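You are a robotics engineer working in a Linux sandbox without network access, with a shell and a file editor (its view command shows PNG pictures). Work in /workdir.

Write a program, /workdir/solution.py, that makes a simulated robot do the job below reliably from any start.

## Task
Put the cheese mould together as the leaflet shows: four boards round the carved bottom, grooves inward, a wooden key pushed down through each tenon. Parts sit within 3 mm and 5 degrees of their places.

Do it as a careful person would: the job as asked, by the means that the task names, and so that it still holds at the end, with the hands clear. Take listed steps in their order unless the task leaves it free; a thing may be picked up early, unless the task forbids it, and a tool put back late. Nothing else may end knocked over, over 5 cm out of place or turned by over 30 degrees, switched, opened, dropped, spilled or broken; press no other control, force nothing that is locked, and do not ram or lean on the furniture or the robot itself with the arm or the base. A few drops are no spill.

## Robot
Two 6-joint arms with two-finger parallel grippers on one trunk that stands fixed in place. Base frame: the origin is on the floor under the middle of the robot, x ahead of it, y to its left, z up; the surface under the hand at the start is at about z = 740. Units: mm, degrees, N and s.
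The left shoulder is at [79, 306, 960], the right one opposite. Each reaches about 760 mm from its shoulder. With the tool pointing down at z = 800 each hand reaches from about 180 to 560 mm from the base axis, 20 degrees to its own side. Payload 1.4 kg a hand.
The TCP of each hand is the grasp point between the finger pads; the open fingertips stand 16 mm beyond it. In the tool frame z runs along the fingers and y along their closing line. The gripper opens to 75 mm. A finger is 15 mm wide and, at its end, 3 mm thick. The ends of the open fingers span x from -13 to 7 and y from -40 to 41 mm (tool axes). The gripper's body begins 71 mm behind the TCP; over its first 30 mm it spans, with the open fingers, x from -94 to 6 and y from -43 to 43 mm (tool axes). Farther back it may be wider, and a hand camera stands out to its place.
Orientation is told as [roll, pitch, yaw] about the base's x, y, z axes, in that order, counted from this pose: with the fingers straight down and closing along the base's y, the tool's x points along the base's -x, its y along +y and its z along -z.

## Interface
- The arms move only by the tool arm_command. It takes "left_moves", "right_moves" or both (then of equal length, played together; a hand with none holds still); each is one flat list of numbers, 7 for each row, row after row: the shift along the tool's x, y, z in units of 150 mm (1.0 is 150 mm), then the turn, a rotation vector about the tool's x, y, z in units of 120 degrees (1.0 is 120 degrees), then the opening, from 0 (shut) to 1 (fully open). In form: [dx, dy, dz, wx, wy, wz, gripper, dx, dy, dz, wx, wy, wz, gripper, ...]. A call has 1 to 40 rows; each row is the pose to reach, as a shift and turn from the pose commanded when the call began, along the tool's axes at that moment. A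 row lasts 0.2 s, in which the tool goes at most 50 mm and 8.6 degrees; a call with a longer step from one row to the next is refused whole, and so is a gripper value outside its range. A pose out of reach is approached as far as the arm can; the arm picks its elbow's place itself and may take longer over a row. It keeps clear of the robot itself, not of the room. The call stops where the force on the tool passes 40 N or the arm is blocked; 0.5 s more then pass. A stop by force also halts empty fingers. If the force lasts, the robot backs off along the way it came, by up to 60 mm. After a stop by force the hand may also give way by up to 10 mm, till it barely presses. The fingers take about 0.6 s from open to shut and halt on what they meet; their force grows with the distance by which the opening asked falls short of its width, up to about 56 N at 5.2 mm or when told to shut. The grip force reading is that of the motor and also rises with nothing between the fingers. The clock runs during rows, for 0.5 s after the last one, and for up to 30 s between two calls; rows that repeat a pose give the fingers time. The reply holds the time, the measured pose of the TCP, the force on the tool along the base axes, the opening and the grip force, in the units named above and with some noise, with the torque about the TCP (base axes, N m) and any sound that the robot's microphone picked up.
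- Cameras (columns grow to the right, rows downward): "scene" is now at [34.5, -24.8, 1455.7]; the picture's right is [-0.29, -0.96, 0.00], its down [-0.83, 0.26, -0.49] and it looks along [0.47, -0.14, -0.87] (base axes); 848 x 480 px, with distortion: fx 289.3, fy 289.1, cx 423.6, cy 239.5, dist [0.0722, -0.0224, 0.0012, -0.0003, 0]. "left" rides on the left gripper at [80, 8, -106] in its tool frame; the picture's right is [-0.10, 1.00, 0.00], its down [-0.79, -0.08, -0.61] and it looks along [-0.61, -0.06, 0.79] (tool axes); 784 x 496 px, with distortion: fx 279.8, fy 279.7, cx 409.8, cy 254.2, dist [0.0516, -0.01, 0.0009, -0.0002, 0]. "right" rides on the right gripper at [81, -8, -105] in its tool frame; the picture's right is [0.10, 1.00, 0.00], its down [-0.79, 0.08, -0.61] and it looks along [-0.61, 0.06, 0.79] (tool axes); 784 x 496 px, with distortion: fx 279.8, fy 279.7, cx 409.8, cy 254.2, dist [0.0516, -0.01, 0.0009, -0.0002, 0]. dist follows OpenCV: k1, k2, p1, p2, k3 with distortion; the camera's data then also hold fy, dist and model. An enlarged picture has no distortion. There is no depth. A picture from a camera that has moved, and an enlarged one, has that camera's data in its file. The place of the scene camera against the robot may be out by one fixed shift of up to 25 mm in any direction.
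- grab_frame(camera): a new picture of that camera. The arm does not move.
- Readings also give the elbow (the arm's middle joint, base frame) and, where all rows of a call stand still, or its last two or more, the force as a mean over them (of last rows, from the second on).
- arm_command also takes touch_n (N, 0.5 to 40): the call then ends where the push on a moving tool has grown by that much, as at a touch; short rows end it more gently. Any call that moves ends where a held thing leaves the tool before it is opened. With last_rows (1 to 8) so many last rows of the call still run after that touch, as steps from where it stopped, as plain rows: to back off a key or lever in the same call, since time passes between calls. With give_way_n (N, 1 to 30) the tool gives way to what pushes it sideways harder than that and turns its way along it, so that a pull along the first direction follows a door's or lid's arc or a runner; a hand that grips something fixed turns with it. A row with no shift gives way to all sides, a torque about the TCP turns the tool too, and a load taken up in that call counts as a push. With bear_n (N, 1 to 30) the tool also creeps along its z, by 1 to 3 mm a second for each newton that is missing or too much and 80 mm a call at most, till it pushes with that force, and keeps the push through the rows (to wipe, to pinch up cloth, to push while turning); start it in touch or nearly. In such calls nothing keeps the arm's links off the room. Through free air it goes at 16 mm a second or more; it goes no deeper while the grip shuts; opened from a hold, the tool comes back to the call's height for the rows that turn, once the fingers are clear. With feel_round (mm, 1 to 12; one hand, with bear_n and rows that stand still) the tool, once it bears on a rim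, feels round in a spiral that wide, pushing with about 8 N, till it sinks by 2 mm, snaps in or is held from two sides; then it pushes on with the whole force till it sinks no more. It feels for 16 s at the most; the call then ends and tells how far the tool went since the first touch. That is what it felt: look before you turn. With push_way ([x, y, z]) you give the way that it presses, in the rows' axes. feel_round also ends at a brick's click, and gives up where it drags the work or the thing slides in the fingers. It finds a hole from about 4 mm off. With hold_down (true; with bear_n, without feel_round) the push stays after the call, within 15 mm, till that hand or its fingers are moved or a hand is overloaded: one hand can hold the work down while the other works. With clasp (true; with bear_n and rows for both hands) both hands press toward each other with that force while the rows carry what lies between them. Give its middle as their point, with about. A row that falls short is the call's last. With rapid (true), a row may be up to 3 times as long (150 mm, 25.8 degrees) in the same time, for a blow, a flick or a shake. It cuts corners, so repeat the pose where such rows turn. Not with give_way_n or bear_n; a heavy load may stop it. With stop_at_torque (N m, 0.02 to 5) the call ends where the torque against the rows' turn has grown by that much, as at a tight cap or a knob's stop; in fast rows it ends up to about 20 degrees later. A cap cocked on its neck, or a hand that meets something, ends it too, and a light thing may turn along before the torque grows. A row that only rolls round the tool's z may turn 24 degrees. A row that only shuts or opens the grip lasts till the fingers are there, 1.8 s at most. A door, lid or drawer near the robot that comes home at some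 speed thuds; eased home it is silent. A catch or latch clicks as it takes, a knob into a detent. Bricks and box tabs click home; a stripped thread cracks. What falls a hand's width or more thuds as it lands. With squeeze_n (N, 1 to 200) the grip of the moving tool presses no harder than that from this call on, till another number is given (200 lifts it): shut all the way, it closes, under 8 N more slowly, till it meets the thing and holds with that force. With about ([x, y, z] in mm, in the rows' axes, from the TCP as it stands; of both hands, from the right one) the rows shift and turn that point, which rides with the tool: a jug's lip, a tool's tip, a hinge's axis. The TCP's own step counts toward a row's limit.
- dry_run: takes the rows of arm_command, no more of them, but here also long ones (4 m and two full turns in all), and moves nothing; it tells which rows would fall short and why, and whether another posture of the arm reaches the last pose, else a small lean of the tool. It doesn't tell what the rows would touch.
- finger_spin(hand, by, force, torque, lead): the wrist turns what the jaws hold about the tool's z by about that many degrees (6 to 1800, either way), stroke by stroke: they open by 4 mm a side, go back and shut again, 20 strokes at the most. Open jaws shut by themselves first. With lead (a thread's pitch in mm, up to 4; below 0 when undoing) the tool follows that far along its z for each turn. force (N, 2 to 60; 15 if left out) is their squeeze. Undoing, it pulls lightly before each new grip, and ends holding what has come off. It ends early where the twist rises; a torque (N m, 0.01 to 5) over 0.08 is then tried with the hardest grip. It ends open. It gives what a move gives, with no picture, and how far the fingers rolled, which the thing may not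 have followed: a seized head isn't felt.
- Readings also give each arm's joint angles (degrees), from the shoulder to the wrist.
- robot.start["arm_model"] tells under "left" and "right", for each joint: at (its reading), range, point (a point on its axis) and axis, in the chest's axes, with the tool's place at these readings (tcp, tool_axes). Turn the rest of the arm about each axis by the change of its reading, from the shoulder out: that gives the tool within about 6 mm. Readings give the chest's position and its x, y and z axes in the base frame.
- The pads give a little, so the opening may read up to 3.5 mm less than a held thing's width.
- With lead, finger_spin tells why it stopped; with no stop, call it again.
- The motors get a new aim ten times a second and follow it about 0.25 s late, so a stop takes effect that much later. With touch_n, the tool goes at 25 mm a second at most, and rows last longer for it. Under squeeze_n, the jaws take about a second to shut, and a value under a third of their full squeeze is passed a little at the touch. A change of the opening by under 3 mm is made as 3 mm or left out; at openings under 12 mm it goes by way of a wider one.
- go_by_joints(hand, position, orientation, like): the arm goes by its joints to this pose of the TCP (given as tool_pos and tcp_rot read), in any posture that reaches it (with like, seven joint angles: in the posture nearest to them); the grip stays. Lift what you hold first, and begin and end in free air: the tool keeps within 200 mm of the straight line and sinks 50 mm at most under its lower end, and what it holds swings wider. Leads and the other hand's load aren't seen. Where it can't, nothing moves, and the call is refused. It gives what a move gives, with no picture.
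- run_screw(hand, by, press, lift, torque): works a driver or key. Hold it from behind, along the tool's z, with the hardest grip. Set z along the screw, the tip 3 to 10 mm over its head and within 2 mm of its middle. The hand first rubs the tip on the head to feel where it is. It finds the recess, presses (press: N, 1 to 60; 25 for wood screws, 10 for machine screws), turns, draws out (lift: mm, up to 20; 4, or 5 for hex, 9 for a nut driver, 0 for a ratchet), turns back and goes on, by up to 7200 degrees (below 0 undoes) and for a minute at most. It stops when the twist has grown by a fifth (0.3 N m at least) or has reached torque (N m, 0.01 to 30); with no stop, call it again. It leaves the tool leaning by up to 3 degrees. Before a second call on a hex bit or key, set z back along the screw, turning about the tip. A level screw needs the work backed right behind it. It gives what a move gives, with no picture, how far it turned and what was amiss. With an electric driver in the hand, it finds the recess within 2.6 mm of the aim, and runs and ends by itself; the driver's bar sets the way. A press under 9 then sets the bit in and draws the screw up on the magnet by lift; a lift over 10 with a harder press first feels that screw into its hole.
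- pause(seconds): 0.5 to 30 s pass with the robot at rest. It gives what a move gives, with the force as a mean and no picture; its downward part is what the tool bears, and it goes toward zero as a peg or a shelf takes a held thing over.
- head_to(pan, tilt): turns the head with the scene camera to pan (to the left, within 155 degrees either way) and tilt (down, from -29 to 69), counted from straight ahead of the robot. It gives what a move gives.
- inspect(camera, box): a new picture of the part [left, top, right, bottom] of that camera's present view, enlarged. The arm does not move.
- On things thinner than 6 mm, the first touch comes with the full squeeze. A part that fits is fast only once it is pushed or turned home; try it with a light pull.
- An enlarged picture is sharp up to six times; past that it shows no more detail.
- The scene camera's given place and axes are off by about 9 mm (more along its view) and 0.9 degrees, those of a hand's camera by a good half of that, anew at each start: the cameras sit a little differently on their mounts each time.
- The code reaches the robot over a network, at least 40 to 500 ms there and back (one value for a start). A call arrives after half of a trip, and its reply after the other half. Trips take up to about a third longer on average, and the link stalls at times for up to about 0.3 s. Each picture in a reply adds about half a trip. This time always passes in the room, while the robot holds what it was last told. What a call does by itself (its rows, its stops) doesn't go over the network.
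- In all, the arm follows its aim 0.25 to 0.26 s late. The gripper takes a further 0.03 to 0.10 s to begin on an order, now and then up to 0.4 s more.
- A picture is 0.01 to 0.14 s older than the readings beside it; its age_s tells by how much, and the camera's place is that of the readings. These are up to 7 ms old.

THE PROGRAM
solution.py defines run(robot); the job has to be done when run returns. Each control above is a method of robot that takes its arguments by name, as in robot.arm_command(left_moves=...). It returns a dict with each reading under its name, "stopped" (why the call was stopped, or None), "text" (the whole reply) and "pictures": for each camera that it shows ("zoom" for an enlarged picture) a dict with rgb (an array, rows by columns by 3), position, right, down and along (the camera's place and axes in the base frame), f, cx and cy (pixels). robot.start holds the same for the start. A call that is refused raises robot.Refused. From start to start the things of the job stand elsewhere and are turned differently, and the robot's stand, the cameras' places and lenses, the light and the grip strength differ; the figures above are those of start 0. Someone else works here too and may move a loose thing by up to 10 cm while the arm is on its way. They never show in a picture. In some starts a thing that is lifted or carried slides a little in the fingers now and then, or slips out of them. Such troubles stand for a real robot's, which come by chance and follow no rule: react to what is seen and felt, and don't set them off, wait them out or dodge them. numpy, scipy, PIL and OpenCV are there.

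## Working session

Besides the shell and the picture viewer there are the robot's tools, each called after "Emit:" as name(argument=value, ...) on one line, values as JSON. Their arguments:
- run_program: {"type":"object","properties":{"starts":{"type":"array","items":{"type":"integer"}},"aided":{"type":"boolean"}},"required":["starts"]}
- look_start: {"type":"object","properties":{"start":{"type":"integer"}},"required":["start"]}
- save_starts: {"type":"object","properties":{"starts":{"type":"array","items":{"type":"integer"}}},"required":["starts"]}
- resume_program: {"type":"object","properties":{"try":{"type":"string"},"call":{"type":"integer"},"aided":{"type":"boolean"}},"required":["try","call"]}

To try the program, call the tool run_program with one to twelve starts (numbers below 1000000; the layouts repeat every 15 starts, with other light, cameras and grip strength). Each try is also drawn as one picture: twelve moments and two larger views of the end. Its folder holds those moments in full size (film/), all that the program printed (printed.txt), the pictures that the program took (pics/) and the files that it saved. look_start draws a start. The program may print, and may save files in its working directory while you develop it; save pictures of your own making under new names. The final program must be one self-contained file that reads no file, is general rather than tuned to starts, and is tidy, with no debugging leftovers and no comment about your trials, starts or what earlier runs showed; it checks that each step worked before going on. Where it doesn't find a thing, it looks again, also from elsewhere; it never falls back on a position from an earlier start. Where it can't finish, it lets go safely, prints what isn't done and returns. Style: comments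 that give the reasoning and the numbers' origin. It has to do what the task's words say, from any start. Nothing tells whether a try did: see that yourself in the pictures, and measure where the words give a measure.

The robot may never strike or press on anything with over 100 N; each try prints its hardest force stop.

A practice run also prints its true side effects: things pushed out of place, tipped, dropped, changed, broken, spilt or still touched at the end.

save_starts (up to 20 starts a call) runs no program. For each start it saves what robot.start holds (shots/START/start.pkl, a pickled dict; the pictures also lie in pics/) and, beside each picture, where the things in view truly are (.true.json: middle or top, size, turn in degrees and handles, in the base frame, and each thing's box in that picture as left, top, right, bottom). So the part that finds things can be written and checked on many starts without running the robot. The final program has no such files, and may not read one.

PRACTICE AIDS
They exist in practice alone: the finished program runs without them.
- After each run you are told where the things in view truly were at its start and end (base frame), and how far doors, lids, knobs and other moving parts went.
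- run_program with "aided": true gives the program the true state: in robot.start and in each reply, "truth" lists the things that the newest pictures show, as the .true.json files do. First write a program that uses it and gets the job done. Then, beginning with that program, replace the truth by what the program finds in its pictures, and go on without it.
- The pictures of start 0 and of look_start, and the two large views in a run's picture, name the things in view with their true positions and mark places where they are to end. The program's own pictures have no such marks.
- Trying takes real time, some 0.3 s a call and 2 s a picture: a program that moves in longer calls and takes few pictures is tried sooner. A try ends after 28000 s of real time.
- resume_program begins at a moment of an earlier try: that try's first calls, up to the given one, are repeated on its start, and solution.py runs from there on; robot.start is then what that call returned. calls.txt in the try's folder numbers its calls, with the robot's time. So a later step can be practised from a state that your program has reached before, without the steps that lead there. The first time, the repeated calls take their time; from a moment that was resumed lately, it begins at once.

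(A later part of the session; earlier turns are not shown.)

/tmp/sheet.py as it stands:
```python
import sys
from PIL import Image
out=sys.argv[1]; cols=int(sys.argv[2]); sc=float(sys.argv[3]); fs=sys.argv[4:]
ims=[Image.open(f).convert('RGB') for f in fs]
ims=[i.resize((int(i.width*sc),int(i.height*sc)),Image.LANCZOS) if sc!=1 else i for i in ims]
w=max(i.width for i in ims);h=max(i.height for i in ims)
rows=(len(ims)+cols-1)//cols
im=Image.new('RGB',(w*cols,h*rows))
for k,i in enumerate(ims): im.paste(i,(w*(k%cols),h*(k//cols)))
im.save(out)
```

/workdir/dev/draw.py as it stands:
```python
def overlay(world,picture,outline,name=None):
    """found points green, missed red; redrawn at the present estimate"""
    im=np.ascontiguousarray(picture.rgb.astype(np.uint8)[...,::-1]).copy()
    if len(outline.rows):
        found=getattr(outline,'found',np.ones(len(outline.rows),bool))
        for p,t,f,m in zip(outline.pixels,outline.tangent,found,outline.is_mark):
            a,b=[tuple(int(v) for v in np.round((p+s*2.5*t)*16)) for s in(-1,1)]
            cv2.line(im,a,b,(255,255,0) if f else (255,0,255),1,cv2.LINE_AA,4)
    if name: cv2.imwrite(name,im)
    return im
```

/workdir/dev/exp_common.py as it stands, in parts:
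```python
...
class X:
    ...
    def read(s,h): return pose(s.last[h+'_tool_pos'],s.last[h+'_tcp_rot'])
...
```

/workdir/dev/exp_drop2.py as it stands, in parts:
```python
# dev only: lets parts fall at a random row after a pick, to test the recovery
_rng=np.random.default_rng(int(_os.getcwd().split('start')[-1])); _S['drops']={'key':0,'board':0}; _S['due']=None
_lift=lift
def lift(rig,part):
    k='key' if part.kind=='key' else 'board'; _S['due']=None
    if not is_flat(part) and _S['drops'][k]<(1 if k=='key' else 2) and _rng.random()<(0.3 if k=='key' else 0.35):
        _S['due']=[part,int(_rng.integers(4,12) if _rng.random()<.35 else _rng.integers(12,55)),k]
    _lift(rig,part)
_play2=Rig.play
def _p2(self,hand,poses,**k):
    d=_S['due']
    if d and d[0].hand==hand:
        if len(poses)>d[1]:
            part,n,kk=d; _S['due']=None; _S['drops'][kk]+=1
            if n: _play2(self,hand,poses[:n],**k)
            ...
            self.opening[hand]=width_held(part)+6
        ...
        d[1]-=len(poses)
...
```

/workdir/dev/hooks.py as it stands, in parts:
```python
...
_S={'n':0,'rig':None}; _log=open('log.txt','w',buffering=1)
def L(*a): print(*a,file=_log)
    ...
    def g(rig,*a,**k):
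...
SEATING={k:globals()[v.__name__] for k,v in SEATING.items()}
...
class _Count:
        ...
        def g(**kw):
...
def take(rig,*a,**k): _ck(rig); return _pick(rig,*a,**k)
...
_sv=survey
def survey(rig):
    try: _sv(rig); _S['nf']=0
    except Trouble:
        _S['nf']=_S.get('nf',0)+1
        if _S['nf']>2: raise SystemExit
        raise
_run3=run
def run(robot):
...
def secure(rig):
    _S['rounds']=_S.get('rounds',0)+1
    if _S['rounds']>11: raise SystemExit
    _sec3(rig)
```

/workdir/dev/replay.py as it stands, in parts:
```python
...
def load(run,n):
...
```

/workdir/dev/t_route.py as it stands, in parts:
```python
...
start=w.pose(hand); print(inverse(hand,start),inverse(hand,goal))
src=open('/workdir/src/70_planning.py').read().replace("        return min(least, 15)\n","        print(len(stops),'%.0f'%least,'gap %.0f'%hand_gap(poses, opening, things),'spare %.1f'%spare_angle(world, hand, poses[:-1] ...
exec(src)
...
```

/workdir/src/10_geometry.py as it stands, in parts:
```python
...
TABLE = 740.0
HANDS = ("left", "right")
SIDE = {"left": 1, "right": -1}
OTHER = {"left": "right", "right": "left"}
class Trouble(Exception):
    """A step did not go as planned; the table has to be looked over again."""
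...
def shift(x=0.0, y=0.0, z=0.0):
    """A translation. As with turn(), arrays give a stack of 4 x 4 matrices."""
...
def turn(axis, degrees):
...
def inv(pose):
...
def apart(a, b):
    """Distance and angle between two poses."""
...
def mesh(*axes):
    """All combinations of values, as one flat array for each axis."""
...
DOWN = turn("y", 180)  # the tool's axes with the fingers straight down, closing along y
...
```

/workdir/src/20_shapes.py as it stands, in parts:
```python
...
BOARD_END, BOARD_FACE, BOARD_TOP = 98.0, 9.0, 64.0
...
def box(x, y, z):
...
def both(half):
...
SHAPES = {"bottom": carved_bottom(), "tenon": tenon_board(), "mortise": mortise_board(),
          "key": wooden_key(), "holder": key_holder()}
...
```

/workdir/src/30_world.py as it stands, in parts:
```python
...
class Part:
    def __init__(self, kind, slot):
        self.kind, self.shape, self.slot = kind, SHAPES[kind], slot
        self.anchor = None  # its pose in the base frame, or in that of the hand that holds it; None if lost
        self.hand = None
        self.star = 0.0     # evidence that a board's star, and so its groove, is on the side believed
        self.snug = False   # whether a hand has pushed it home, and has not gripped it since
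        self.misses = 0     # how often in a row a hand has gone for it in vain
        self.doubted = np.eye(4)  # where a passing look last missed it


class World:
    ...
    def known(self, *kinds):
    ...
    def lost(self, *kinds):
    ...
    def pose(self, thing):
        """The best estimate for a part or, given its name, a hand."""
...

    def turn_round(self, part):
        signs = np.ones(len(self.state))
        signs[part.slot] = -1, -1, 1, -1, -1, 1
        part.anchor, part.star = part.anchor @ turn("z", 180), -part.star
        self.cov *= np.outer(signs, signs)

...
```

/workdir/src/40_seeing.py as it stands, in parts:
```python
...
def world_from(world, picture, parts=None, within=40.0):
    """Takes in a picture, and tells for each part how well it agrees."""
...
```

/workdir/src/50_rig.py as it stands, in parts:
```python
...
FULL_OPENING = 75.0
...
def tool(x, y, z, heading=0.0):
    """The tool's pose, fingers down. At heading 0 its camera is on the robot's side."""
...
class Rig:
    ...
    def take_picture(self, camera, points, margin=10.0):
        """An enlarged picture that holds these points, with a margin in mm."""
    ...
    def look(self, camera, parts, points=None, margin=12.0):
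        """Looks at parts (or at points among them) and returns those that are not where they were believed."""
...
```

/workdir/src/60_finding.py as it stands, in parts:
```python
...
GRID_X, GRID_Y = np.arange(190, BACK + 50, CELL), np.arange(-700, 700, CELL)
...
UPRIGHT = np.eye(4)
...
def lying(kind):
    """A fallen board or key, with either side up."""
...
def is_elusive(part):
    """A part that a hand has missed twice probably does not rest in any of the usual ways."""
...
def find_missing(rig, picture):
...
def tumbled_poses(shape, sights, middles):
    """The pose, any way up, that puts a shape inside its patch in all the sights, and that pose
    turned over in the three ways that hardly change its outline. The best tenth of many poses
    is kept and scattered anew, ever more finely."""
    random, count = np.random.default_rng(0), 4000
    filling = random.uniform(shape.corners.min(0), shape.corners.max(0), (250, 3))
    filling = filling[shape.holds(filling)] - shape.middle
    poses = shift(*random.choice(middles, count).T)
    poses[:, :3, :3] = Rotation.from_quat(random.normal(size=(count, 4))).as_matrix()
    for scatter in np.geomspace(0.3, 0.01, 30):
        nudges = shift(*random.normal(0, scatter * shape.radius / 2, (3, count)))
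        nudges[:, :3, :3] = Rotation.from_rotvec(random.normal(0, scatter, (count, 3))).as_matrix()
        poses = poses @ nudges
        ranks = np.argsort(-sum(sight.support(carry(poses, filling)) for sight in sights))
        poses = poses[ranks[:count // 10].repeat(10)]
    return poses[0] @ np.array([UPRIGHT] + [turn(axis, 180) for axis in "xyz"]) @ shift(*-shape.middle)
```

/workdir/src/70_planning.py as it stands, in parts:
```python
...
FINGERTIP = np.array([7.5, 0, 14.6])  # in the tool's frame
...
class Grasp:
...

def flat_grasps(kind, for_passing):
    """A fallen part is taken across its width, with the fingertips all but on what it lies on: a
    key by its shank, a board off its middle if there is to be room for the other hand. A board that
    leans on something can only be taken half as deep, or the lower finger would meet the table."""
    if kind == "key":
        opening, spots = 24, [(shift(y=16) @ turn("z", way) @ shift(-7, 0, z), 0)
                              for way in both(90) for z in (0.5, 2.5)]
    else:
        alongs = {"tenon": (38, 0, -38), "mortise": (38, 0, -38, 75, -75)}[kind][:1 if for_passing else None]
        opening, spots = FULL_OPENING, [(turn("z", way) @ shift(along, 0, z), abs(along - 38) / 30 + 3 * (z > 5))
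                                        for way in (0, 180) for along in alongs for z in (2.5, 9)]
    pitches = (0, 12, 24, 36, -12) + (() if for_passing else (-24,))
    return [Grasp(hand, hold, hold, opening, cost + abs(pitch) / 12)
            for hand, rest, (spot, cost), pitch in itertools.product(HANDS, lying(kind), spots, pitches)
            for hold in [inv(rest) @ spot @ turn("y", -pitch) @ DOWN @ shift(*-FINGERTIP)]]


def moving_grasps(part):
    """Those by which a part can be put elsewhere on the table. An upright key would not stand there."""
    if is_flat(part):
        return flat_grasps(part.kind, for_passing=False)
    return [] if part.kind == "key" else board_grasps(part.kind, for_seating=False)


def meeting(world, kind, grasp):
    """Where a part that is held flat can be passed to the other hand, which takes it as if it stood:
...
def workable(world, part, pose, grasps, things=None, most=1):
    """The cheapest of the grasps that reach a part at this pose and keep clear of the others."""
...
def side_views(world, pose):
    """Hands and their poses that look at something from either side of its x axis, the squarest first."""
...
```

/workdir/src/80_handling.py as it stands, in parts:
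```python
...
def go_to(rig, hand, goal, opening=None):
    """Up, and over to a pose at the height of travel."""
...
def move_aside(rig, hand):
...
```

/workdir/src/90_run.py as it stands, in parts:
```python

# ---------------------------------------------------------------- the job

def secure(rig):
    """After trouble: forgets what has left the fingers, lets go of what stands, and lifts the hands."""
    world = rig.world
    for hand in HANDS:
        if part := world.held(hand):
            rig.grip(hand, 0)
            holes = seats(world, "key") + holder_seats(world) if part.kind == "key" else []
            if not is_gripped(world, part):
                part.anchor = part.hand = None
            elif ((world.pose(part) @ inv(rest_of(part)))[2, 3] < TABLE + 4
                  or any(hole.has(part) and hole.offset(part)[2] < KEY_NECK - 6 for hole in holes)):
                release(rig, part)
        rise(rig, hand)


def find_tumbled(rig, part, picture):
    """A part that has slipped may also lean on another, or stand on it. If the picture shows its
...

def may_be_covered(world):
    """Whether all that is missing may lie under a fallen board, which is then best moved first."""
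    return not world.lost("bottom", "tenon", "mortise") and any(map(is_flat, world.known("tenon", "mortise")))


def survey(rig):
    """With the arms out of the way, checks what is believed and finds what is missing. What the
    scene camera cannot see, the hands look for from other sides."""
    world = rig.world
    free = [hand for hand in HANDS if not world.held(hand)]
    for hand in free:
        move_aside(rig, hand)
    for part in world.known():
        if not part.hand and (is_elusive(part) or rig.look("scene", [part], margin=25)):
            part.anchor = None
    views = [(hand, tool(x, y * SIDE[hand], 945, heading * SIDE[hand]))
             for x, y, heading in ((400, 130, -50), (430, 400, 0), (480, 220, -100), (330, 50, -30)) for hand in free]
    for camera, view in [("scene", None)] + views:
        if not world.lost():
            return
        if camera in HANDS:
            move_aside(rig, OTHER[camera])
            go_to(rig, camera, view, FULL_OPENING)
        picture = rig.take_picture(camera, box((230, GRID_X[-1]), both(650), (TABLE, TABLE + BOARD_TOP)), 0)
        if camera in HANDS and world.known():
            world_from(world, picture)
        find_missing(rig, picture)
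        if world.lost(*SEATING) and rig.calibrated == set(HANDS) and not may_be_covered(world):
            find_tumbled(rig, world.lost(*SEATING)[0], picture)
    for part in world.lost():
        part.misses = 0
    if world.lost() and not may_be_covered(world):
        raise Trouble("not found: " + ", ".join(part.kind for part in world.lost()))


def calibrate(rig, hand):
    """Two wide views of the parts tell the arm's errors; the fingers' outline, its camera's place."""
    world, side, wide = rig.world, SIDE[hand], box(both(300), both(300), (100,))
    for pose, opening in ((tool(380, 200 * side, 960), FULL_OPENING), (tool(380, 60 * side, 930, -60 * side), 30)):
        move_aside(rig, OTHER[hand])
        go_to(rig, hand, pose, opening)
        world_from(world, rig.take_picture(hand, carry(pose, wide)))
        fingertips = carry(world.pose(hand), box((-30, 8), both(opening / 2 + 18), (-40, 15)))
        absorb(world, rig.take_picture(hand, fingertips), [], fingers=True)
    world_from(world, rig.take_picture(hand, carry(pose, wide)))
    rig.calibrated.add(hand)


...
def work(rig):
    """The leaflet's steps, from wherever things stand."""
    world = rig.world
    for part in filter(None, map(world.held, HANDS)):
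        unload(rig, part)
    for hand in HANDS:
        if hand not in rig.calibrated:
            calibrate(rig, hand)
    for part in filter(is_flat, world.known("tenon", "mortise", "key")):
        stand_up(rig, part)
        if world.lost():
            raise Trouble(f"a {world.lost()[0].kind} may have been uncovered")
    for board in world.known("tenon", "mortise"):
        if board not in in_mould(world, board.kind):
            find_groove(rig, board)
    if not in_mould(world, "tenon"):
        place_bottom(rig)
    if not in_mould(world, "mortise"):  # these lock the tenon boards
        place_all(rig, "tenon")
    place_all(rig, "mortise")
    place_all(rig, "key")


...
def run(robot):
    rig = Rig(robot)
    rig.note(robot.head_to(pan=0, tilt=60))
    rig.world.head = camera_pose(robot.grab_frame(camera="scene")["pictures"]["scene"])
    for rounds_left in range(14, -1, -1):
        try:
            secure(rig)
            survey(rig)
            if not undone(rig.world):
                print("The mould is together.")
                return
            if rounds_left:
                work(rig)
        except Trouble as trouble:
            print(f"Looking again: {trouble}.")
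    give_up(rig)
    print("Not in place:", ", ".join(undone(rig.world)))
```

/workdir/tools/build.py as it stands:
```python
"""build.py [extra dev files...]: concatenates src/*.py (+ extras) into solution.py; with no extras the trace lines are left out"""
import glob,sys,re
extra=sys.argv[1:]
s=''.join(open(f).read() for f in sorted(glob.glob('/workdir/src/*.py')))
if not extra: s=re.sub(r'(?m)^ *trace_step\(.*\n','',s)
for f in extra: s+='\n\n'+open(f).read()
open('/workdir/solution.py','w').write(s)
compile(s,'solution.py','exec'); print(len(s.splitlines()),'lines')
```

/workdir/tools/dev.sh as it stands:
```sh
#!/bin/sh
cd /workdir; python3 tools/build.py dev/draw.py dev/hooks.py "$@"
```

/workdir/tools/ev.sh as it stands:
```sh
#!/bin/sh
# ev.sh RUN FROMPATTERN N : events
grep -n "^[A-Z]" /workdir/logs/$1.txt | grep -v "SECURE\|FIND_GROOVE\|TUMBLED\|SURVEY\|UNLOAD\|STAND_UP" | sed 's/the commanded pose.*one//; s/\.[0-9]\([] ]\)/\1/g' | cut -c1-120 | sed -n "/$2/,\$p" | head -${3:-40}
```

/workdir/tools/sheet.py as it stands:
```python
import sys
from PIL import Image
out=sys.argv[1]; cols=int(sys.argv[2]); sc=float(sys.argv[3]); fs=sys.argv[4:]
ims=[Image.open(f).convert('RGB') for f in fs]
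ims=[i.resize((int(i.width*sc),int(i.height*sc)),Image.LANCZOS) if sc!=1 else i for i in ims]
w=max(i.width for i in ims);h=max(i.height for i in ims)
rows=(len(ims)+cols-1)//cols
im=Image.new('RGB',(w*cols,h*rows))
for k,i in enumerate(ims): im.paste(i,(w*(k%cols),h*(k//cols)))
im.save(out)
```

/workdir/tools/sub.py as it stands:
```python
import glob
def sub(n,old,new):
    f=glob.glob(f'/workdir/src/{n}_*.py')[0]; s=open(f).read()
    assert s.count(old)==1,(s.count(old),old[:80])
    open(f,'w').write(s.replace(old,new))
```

View /workdir/pics/s.png

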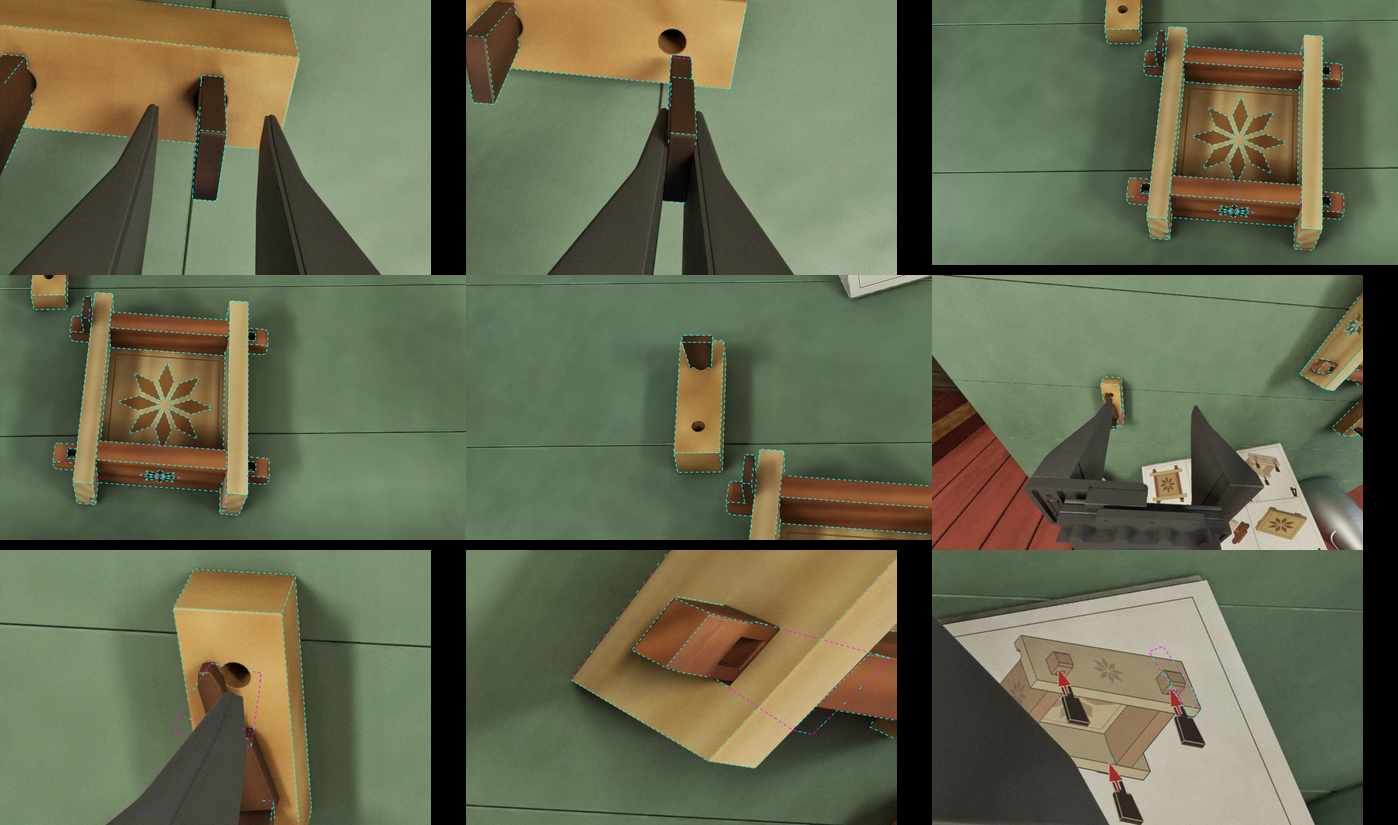

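```bash
cd /workdir; sh tools/ev.sh 045_start141 "DROP" 30 | grep -v CHECKP | cut -c1-100; echo; sh tools/ev.sh 045_start142 "DROP" 34 | grep -v CHECKP| cut -c1-100; echo;  sh tools/ev.sh 045_start145 "DROP mor" 14 | grep -v CHECKP| cut -c1-100
```

```text
267:DROP tenon [529 337 816]
270:TROUBLE dropped in seat_tenon_board
291:PARK tenon1@[504 342 749]
293:TAKE tenon1@[504 342 749] left c1 o75
305:LIFT tenon1@[505 342 749]
307:TROUBLE the left arm stopped: stopped in row 4 (left hand): the held thing left the tool;  in li
330:PARK tenon1@[504 339 749]
332:TAKE tenon1@[504 339 749] left c1 o75
345:LIFT tenon1@[505 340 748]
348:SET_DOWN tenon1@[502 339 783]
359:RELEASE tenon1@[448 366 749]
364:TAKE tenon1@[447 367 749] left c0 o75
378:LIFT tenon1@[446 366 749]
381:HAND_OVER tenon1@[443 364 784] right c0 o40
401:PARK tenon1@[378 -2 920]
402:SET_DOWN tenon1@[378 -2 920]
414:RELEASE tenon1@[528 -150 740]
423:TAKE tenon1@[530 -151 740] right c1 o38
436:LIFT tenon1@[531 -150 740]
439:SEAT_TENON_BOARD tenon1@[528 -151 772] [420 -2 740]
461:RELEASE tenon1@[420 -2 739]
467:TAKE tenon2@[633 -320 740] right c2 o57
480:LIFT tenon2@[641 -320 741]

84:DROP mortise [306 208 839]
87:TROUBLE dropped in set_down
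111:PARK mortise3@[307 205 740]
113:TAKE mortise3@[307 205 740] left c0 o38
124:LIFT mortise3@[306 206 740]
130:TROUBLE a mortise is not where it was in lift
134:TROUBLE the left arm stopped: stopped in row 1 (left hand): the held thing left the tool;  in se
159:PARK mortise3@[301 208 740]
161:TAKE mortise3@[301 208 740] left c0 o38
172:LIFT mortise3@[301 208 740]
174:TROUBLE the left arm stopped: stopped in row 4 (left hand): the held thing left the tool;  in li
199:PARK mortise3@[294 211 740]
201:TAKE mortise3@[294 211 740] left c0 o38
212:LIFT mortise3@[294 211 740]
215:SET_DOWN mortise3@[289 215 780]
225:RELEASE mortise3@[319 241 740]
229:SPIN
244:SPIN
256:SPIN
268:DRAG bottom0@[331 36 740]
283:TAKE tenon1@[552 147 740] left c1 o38
297:LIFT tenon1@[553 147 740]
302:SEAT_TENON_BOARD tenon1@[548 148 778] [412 23 740]
305:DROP tenon [529 154 858]
308:TROUBLE dropped in seat_tenon_board

384:DROP mortise [449 -198 877]
387:TROUBLE dropped in set_down
409:PARK mortise3@[460 -190 740]
411:TAKE mortise3@[460 -190 740] right c0 o38
422:LIFT mortise3@[460 -190 740]
425:SET_DOWN mortise3@[459 -190 775]
432:TROUBLE the right arm stopped: stopped in row 7 (right hand): the held thing left the tool;  in 
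453:TAKE mortise3@[502 -124 740] right c0 o38
464:LIFT mortise3@[502 -124 740]
467:SEAT_MORTISE_BOARD mortise3@[497 -127 773] [357 -81 740]
```

```bash
cd /workdir; cat > /tmp/e.py <<'EOF'
exec(open('/workdir/tools/sub.py').read())
s=open('/workdir/src/70_planning.py').read()
old=s[s.index('def flat_grasps'):s.index('def moving_grasps')]
sub(70,old,'''def flat_grasps(kind, for_passing):
    """A fallen part is taken across its width, with the fingertips all but on what it lies on: a
    key by its shank, a board off its middle if there is to be room for the other hand. Shallower
    or narrower grasps serve for one that lies on, leans on or lies beside another."""
    if kind == "key":
        spots = [(shift(y=16) @ turn("z", way) @ shift(-7, 0, z), opening, max(z - 2.5, 0) + (24 - opening) / 2)
                 for way, z, opening in itertools.product(both(90), (0.5, 2.5, 4, 5.5), (24, 16))]
    else:
        alongs = {"tenon": (38, 0, -38), "mortise": (38, 0, -38, 75, -75)}[kind][:1 if for_passing else None]
        spots = [(turn("z", way) @ shift(along, 0, z), FULL_OPENING, abs(along - 38) / 30 + (z - 2.5) / 2)
                 for way, along, z in itertools.product((0, 180), alongs, (2.5, 9))]
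    pitches = (0, 12, 24, 36, -12) + (() if for_passing else (-24,))
    return [Grasp(hand, hold, hold, opening, cost + abs(pitch) / 12)
            for hand, rest, (spot, opening, cost), pitch in itertools.product(HANDS, lying(kind), spots, pitches)
            for hold in [inv(rest) @ spot @ turn("y", -pitch) @ DOWN @ shift(*-FINGERTIP)]]


''')
sub(30,'''        self.doubted = np.eye(4)  # where a passing look last missed it
''','''        self.doubted = np.eye(4)  # where a passing look last missed it
        self.last_seen = None     # where it was believed to be when it was lost
''')
sub(30,'''    def turn_round(self, part):
''','''    def forget(self, part):
        part.last_seen, part.anchor, part.hand = self.pose(part), None, None

    def turn_round(self, part):
''')
sub(90,'''                part.anchor = part.hand = None
            elif''','''                world.forget(part)
            elif''')
sub(90,'''            part.anchor = part.hand = None
        with''','''            world.forget(part)
        with''')
s=open('/workdir/src/90_run.py').read()
old=s[s.index('def may_be_covered'):s.index('def calibrate')]
sub(90,old,'''def may_be_covered(world):
    """Whether all that is missing may lie under a fallen board, which is then best moved first."""
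    return not world.lost("bottom", "tenon", "mortise") and any(map(is_flat, world.known("tenon", "mortise")))


def viewpoints(world):
    """The scene camera first; then the hands, round where a part was lost, and all over the table."""
    yield "scene", None
    for part in world.lost():
        if part.last_seen is not None:
            yield from itertools.islice(side_views(world, part.last_seen), 2)
    for x, y, heading in ((400, 130, -50), (430, 400, 0), (480, 220, -100), (330, 50, -30)):
        for hand in itertools.filterfalse(world.held, HANDS):
            yield hand, tool(x, y * SIDE[hand], 945, heading * SIDE[hand])


def survey(rig):
    """With the arms out of the way, checks what is believed and finds what is missing. A key that
    is not found does not hold up the rest of the work; it is sought again afterwards."""
    world = rig.world
    for hand in itertools.filterfalse(world.held, HANDS):
        move_aside(rig, hand)
    for part in world.known():
        if not part.hand and (is_elusive(part) or rig.look("scene", [part], margin=25)):
            world.forget(part)
    for camera, view in viewpoints(world):
        if not world.lost():
            return
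        if camera in HANDS:
            move_aside(rig, OTHER[camera])
            go_to(rig, camera, view, FULL_OPENING)
        picture = rig.take_picture(camera, box((230, GRID_X[-1]), both(650), (TABLE, TABLE + BOARD_TOP)), 0)
        if camera in HANDS and world.known():
            world_from(world, picture)
        find_missing(rig, picture)
        if world.lost(*SEATING) and rig.calibrated == set(HANDS) and not may_be_covered(world):
            find_tumbled(rig, world.lost(*SEATING)[0], picture)
    for part in world.lost():
        part.misses = 0
    if world.lost("bottom", "tenon", "mortise", "holder") and not may_be_covered(world):
        raise Trouble("not found: " + ", ".join(part.kind for part in world.lost()))


''')
sub(90,'''        if world.lost():
            raise Trouble(f"a {world.lost()[0].kind} may have been uncovered")
''','''        if world.lost() and part.kind != "key":
            raise Trouble(f"a {world.lost()[0].kind} may have been uncovered")
''')
sub(90,'''    for rounds_left in range(14, -1, -1):
''','''    for rounds_left in reversed(range(ROUNDS)):
''')
sub(90,'''# ---------------------------------------------------------------- the job

''','''# ---------------------------------------------------------------- the job

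ROUNDS = 25  # of looking and working; eight parts may each fall, and a bad fall takes about three


''')
EOF
python3 /tmp/e.py; sed -i "s/_S\['rounds'\]>11/_S['rounds']>18/" dev/hooks.py; python3 - <<'EOF'
s=open('/workdir/dev/hooks.py').read()
s=s.replace("    try: _sv(rig); _S['nf']=0\n","    try:\n        _sv(rig)\n        if rig.world.lost(): L('STILL LOST',[p.kind for p in rig.world.lost()]); print('still lost',[p.kind for p in rig.world.lost()]); _S['nl']=_S.get('nl',0)+1\n        if _S.get('nl',0)>3: raise SystemExit\n        _S['nf']=0\n")
open('/workdir/dev/hooks.py','w').write(s)
EOF
cat > /tmp/t2.py <<'EOF'
exec(open('/workdir/dev/replay.py').read().split("if __name__")[0])
import time
for run,n in (('045_start136',348),('045_start144',320),('045_start136',570),('045_start136',585)):
    w,_=load(run,n); p=w.parts[10]; t=time.time()
    G=[g for g in flat_grasps('key',True) if meeting(w,'key',g)]
    print(run,n,w.pose(p)[:3,3],len(G),[(g.hand,g.opening,round(g.cost,1),(w.pose(p)@g.take@shift(*FINGERTIP))[2,3].round(1)) for g in workable(w,p,w.pose(p),G,most=3)],'%.0fs'%(time.time()-t))
EOF
python3 /tmp/t2.py
```

```text
045_start136 348 [ 547.27 -286.14  772.25] 232 [('right', 24, np.float64(7.1), np.float64(772.8)), ('right', 24, np.float64(7.8), np.float64(774.3)), ('right', 16, np.float64(11.0), np.float64(772.8))] 2s
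045_start144 320 [ 537.24 -253.34  772.36] 232 [('right', 24, np.float64(6.0), np.float64(772.8)), ('right', 24, np.float64(6.7), np.float64(774.3)), ('right', 24, np.float64(7.0), np.float64(772.8))] 2s
045_start136 570 [ 557.15 -246.61  743.55] 232 [] 2s
045_start136 585 [ 559.49 -241.52  741.34] 232 [] 2s
```

```bash
cd /workdir; sh tools/dev.sh; printf '045_start138 436\n045_start136 606\n045_start144 601\n' >> dev/resume.txt
```

```text
2483 lines
```

Emit:
resume_program(try="045_start138", call=436)

```text
start 138: the program ran to its end; ended at 1857 s after 731 calls; force stops 0; side effects: none; picture: runs/046_start138/film.png
truly, at the start (base frame, mm): carved mould bottom middle [478.0, -123.0, 751.0], turned 144.0 degrees; tenon board middle [607.0, -182.0, 772.0], turned -100.0 degrees; mortise board middle [520.0, 27.0, 772.0], turned 179.0 degrees; tenon board middle [406.0, -319.0, 772.0], turned -155.0 degrees; mortise board middle [535.0, -441.0, 772.0], turned -171.0 degrees; wooden key middle [502.0, 95.0, 773.0], turned -90.0 degrees; wooden key middle [562.0, 95.0, 773.0], turned -90.0 degrees; wooden key middle [502.0, -495.0, 773.0], turned -90.0 degrees; wooden key middle [562.0, -495.0, 773.0], turned -90.0 degrees
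truly, at the end (base frame, mm): carved mould bottom middle [354.0, -23.0, 751.0], turned 175.0 degrees; tenon board middle [421.0, -28.0, 772.0], turned 85.0 degrees; mortise board middle [360.0, 45.0, 772.0], turned 175.0 degrees; tenon board middle [288.0, -16.0, 772.0], turned -95.0 degrees; mortise board middle [349.0, -90.0, 772.0], turned -5.0 degrees; wooden key middle [429.0, 52.0, 794.0], turned 175.0 degrees; wooden key middle [295.0, 65.0, 794.0], turned 175.0 degrees; wooden key middle [414.0, -109.0, 794.0], turned 174.0 degrees
still lost ['key']
Looking again: a key is missing.
in take pic 215: Looking again: a key is not where it was.
still lost ['key']
Looking again: a key is missing.
still lost ['key']
Looking again: a key is missing.
still lost ['key']
DEV STOP
```

Emit:
resume_program(try="045_start136", call=606)

```text
start 136: the program ran to its end; ended at 1016 s after 169 calls; force stops 0; side effects: none; picture: runs/047_start136/film.png
truly, at the start (base frame, mm): carved mould bottom middle [488.0, -62.0, 751.0], turned 164.0 degrees; tenon board middle [315.0, 146.0, 772.0], turned 106.0 degrees; mortise board middle [573.0, 249.0, 772.0], turned 26.0 degrees; tenon board middle [446.0, -340.0, 772.0], turned -10.0 degrees; mortise board middle [627.0, 46.0, 772.0], turned -102.0 degrees; wooden key middle [502.0, 345.0, 773.0], turned -90.0 degrees; wooden key middle [562.0, 345.0, 773.0], turned -90.0 degrees; wooden key middle [502.0, -245.0, 773.0], turned -90.0 degrees; wooden key middle [562.0, -245.0, 773.0], turned -90.0 degrees
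truly, at the end (base frame, mm): carved mould bottom middle [352.0, 19.0, 751.0], turned -175.0 degrees; tenon board middle [285.0, 13.0, 772.0], turned -86.0 degrees; mortise board middle [347.0, 87.0, 772.0], turned -175.0 degrees; tenon board middle [418.0, 26.0, 772.0], turned 94.0 degrees; mortise board middle [356.0, -49.0, 772.0], turned 5.0 degrees; wooden key middle [413.0, 107.0, 794.0], turned -176.0 degrees; wooden key middle [291.0, -69.0, 794.0], turned 4.0 degrees; wooden key middle [424.0, -55.0, 794.0], turned -175.0 degrees; wooden key middle [278.0, 94.0, 794.0], turned -176.0 degrees
The mould is together.
real 300 s, 90 pictures
```

```bash
cd /workdir; cp runs/046_start138/log.txt logs/046_start138.txt; grep "^[A-Z]" logs/046_start138.txt | grep -v "SECURE\|LIFT\|RELEASE" | cut -c1-84 | awk '!/TUMBLED/ || /\[5[0-9][0-9]\.[0-9] -4/' | head -40; ls runs/046_start138/tum | head -5
```

```text
CHECKPOINT 438
SURVEY
TUMBLED 36 2 [573.8 -445.0 740.0] [515.4 -489.0 778.1][32.4 98.3 45.5] 4s
TUMBLED 39 3 [573.8 -445.0 740.0] [515.4 -487.8 776.7][33.2 95.3 44.3] 6s
TUMBLED 42 4 [573.8 -445.0 740.0] [515.2 -487.4 776.6][32.4 95.2 42.9] 8s
STILL LOST ['key']
CHECKPOINT 590
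TAKE key8@[558.9 115.0 741.9] left c1.0 o30
SEAT_KEY key8@[557.7 115.8 778.1] [292.2 74.3 762.9]
CHECKPOINT 627
TAKE key10@[580.9 -476.3 741.5] right c2.0 o30
SEAT_KEY key10@[581.5 -476.0 776.8] [418.0 -95.1 762.9]
CHECKPOINT 667
SURVEY
TUMBLED 179 2 [571.9 -444.4 740.0] [512.6 -486.1 773.9][34.7 89.1 46.7] 4s
TUMBLED 182 3 [571.9 -444.4 740.0] [512.6 -487.2 774.0][32.4 90.8 47.4] 6s
TUMBLED 185 4 [571.9 -444.4 740.0] [512.5 -486.2 773.7][34.3 88.7 46.6] 8s
CHECKPOINT 758
TAKE key9@[558.3 115.0 742.5] left c3.0 o30
TROUBLE a key is not where it was in take
CHECKPOINT 763
SURVEY
STILL LOST ['key']
CHECKPOINT 899
SURVEY
STILL LOST ['key']
CHECKPOINT 1033
SURVEY
STILL LOST ['key']
036.pkl
039.pkl
042.pkl
103.pkl
106.pkl
```

```bash
cd /workdir; grep -n -A7 "TUMBLED 36 \|TUMBLED 42 \|TUMBLED 185 " logs/046_start138.txt | cut -c1-110 | grep -v " mv "; grep -n -B8 "CHECKPOINT 758" logs/046_start138.txt | cut -c1-100; python3 tools/sheet.py pics/s.png 3 0.55 runs/046_start138/ov/{036,037,040,043,180,183,186,212,215}.jpg runs/046_start138/pics/*_zoom.png 2>&1 | tail -1;  ls runs/046_start138/ov/{036,037,040,043,180,183,186,212,215}.jpg 2>&1 | grep cannot; python3 tools/sheet.py pics/s.png 3 0.55 $(ls runs/046_start138/ov/{036,037,040,043,180,183,186,212,215}.jpg 2>/dev/null)
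```

```text
40:TUMBLED 36 2 [573.8 -445.0 740.0] [515.4 -489.0 778.1][32.4 98.3 45.5] 4s
41-  pic 37 right h6:0.98 k9:0.68 k10:0.57
42-  pic 37 right h6:0.98 k9:0.57 k10:0.60
43-  pic 37 right h6:0.98 k9:0.57 k10:0.60
44-  pic 37 right h6:0.98 k9:0.68 k10:0.57
46-  pic 38 right h6:0.88
47-TUMBLED 39 3 [573.8 -445.0 740.0] [515.4 -487.8 776.7][33.2 95.3 44.3] 6s
--
54:TUMBLED 42 4 [573.8 -445.0 740.0] [515.2 -487.4 776.6][32.4 95.2 42.9] 8s
55-  pic 43 right h6:0.94 k9:0.72 k10:0.89
56-  pic 43 right h6:0.94 k9:0.48 k10:0.80
57-  pic 43 right h6:0.94 k9:0.50 k10:0.80
58-  pic 43 right h6:0.94 k9:0.72 k10:0.89
61-  pic 44 left b0:0.95 t1:0.79 t2:0.92 m3:0.94 m4:0.84 h5:0.90
--
302:TUMBLED 185 4 [571.9 -444.4 740.0] [512.5 -486.2 773.7][34.3 88.7 46.6] 8s
303-  pic 186 right h6:0.95 k9:0.72
304-  pic 186 right h6:0.95 k9:0.63
305-  pic 186 right h6:0.95 k9:0.61
306-  pic 186 right h6:0.95 k9:0.72
309-  pic 187 left b0:0.95 t1:0.79 t2:0.91 m3:0.93 m4:0.87 h5:0.90 k7:0.86 k8:0.89
331-  mv left 16 t1123 [190.9 539.2 964.8] lag [1.0 -1.1 0.6] F [1.4 0.6 0.5] w 75.0  
332-  mv right 16 t1127 [428.9 -400.4 946.5] lag [-1.3 -0.3 1.5] F [-2.7 0.1 -0.7] w 74.9  
333-  pic 208 right m4:0.95 h5:0.84 h6:0.88 k10:0.83
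334-  pic 209 right h5:0.93
335-  pic 210 right h5:0.96 k9:0.72
336-  pic 211 right h6:0.97 k9:0.31
337-  pic 212 right h6:0.84 k9:0.10
338-  pic 213 right m4:0.93
339:CHECKPOINT 758
FileNotFoundError: [Errno 2] No such file or directory: 'runs/046_start138/ov/036.jpg'
ls: cannot access 'runs/046_start138/ov/036.jpg': No such file or directory
```

View /workdir/pics/s.png

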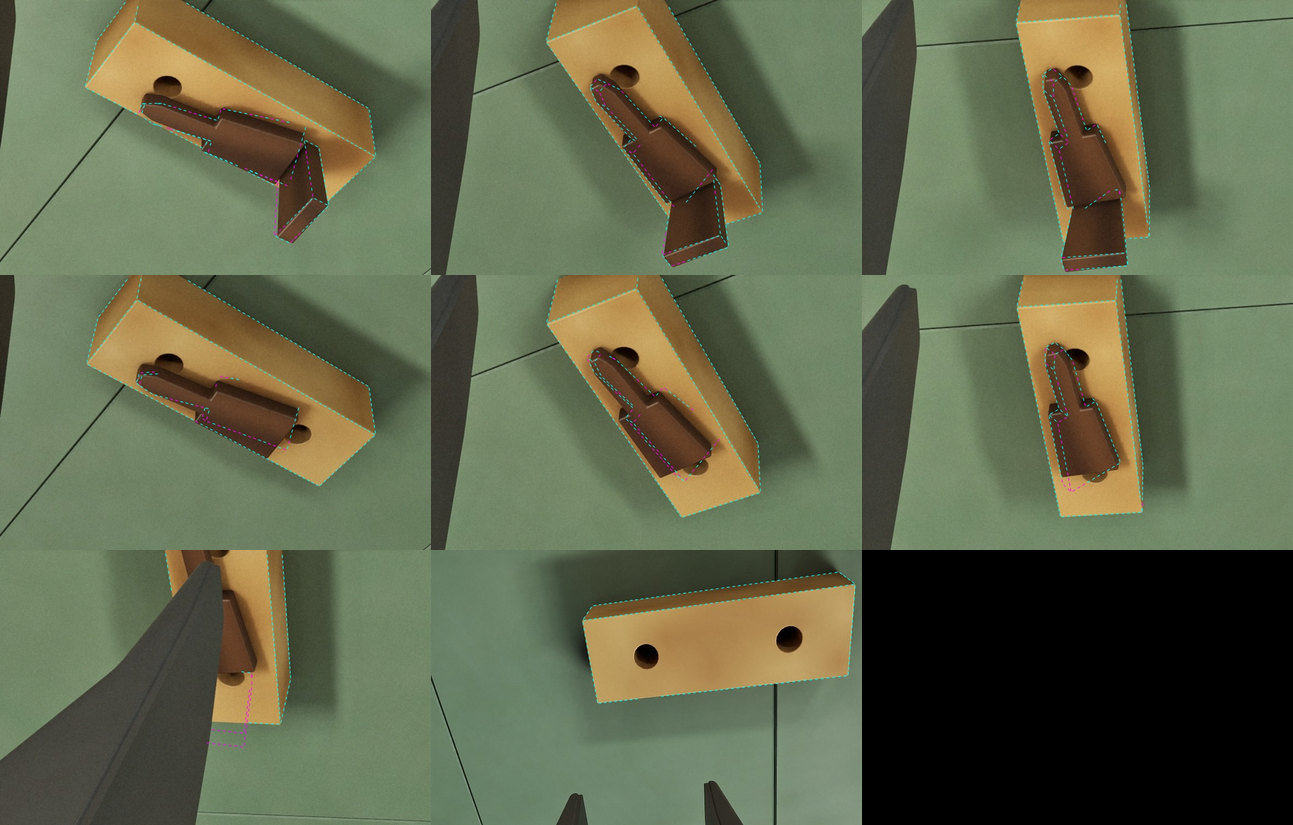

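```bash
cd /workdir; cat > /tmp/e.py <<'EOF'
exec(open('/workdir/tools/sub.py').read())
sub(60,'''    """The pose, any way up, that puts a shape inside its patch in all the sights, and that pose
    turned over in the three ways that hardly change its outline. The best tenth of many poses
    is kept and scattered anew, ever more finely."""
''','''    """The pose, any way up, that puts a shape inside its patch in all the sights, and that pose
    turned in the ways that hardly change its outline. The best tenth of many poses is kept and
    scattered anew, ever more finely."""
''')
sub(60,'''    return poses[0] @ np.array([UPRIGHT] + [turn(axis, 180) for axis in "xyz"]) @ shift(*-shape.middle)
''','''    flip, roll = mesh((0, 180), range(0, 180, 30) if shape is SHAPES["key"] else (0, 180))
    return poses[0] @ turn("x", flip) @ turn("z", roll) @ shift(*-shape.middle)
''')
sub(30,'''        self.last_seen = None     # where it was believed to be when it was lost
''','''        self.lost_at = []         # where it was believed to be each time it was lost, the latest first
''')
sub(30,'''        part.last_seen, part.anchor, part.hand = self.pose(part), None, None
''','''        pose = self.pose(part)
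        part.lost_at = [pose] + [earlier for earlier in part.lost_at if apart(earlier, pose)[0] > 60]
        part.anchor = part.hand = None
''')
sub(90,'''        if part.last_seen is not None:
            yield from itertools.islice(side_views(world, part.last_seen), 2)
''','''        for pose in part.lost_at:
            yield from itertools.islice(side_views(world, pose), 2)
''')
EOF
python3 /tmp/e.py; sh tools/dev.sh;  printf '045_start138 436\n' >> dev/resume.txt
```

```text
2486 lines
```

Emit:
resume_program(try="045_start138", call=436)

```text
start 138: the program ran to its end; ended at 863 s after 192 calls; force stops 0; side effects: none; picture: runs/048_start138/film.png
truly, at the start (base frame, mm): carved mould bottom middle [478.0, -123.0, 751.0], turned 144.0 degrees; tenon board middle [607.0, -182.0, 772.0], turned -100.0 degrees; mortise board middle [520.0, 27.0, 772.0], turned 179.0 degrees; tenon board middle [406.0, -319.0, 772.0], turned -155.0 degrees; mortise board middle [535.0, -441.0, 772.0], turned -171.0 degrees; wooden key middle [502.0, 95.0, 773.0], turned -90.0 degrees; wooden key middle [562.0, 95.0, 773.0], turned -90.0 degrees; wooden key middle [502.0, -495.0, 773.0], turned -90.0 degrees; wooden key middle [562.0, -495.0, 773.0], turned -90.0 degrees
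truly, at the end (base frame, mm): carved mould bottom middle [354.0, -23.0, 751.0], turned 175.0 degrees; tenon board middle [421.0, -28.0, 772.0], turned 85.0 degrees; mortise board middle [360.0, 45.0, 772.0], turned 175.0 degrees; tenon board middle [288.0, -17.0, 772.0], turned -95.0 degrees; mortise board middle [349.0, -90.0, 772.0], turned -5.0 degrees; wooden key middle [429.0, 52.0, 794.0], turned 175.0 degrees; wooden key middle [280.0, -98.0, 794.0], turned 175.0 degrees; wooden key middle [294.0, 65.0, 794.0], turned -5.0 degrees; wooden key middle [413.0, -109.0, 794.0], turned 174.0 degrees
The mould is together.
real 309 s, 100 pictures
```

```bash
cd /workdir; mkdir -p backup/src_049; cp src/* backup/src_049/; sh tools/dev.sh dev/exp_drop2.py; du -sh runs; df -h . | tail -1
```

```text
2509 lines
32G	runs
/dev/vda        252G   34G   48G  41% /
```

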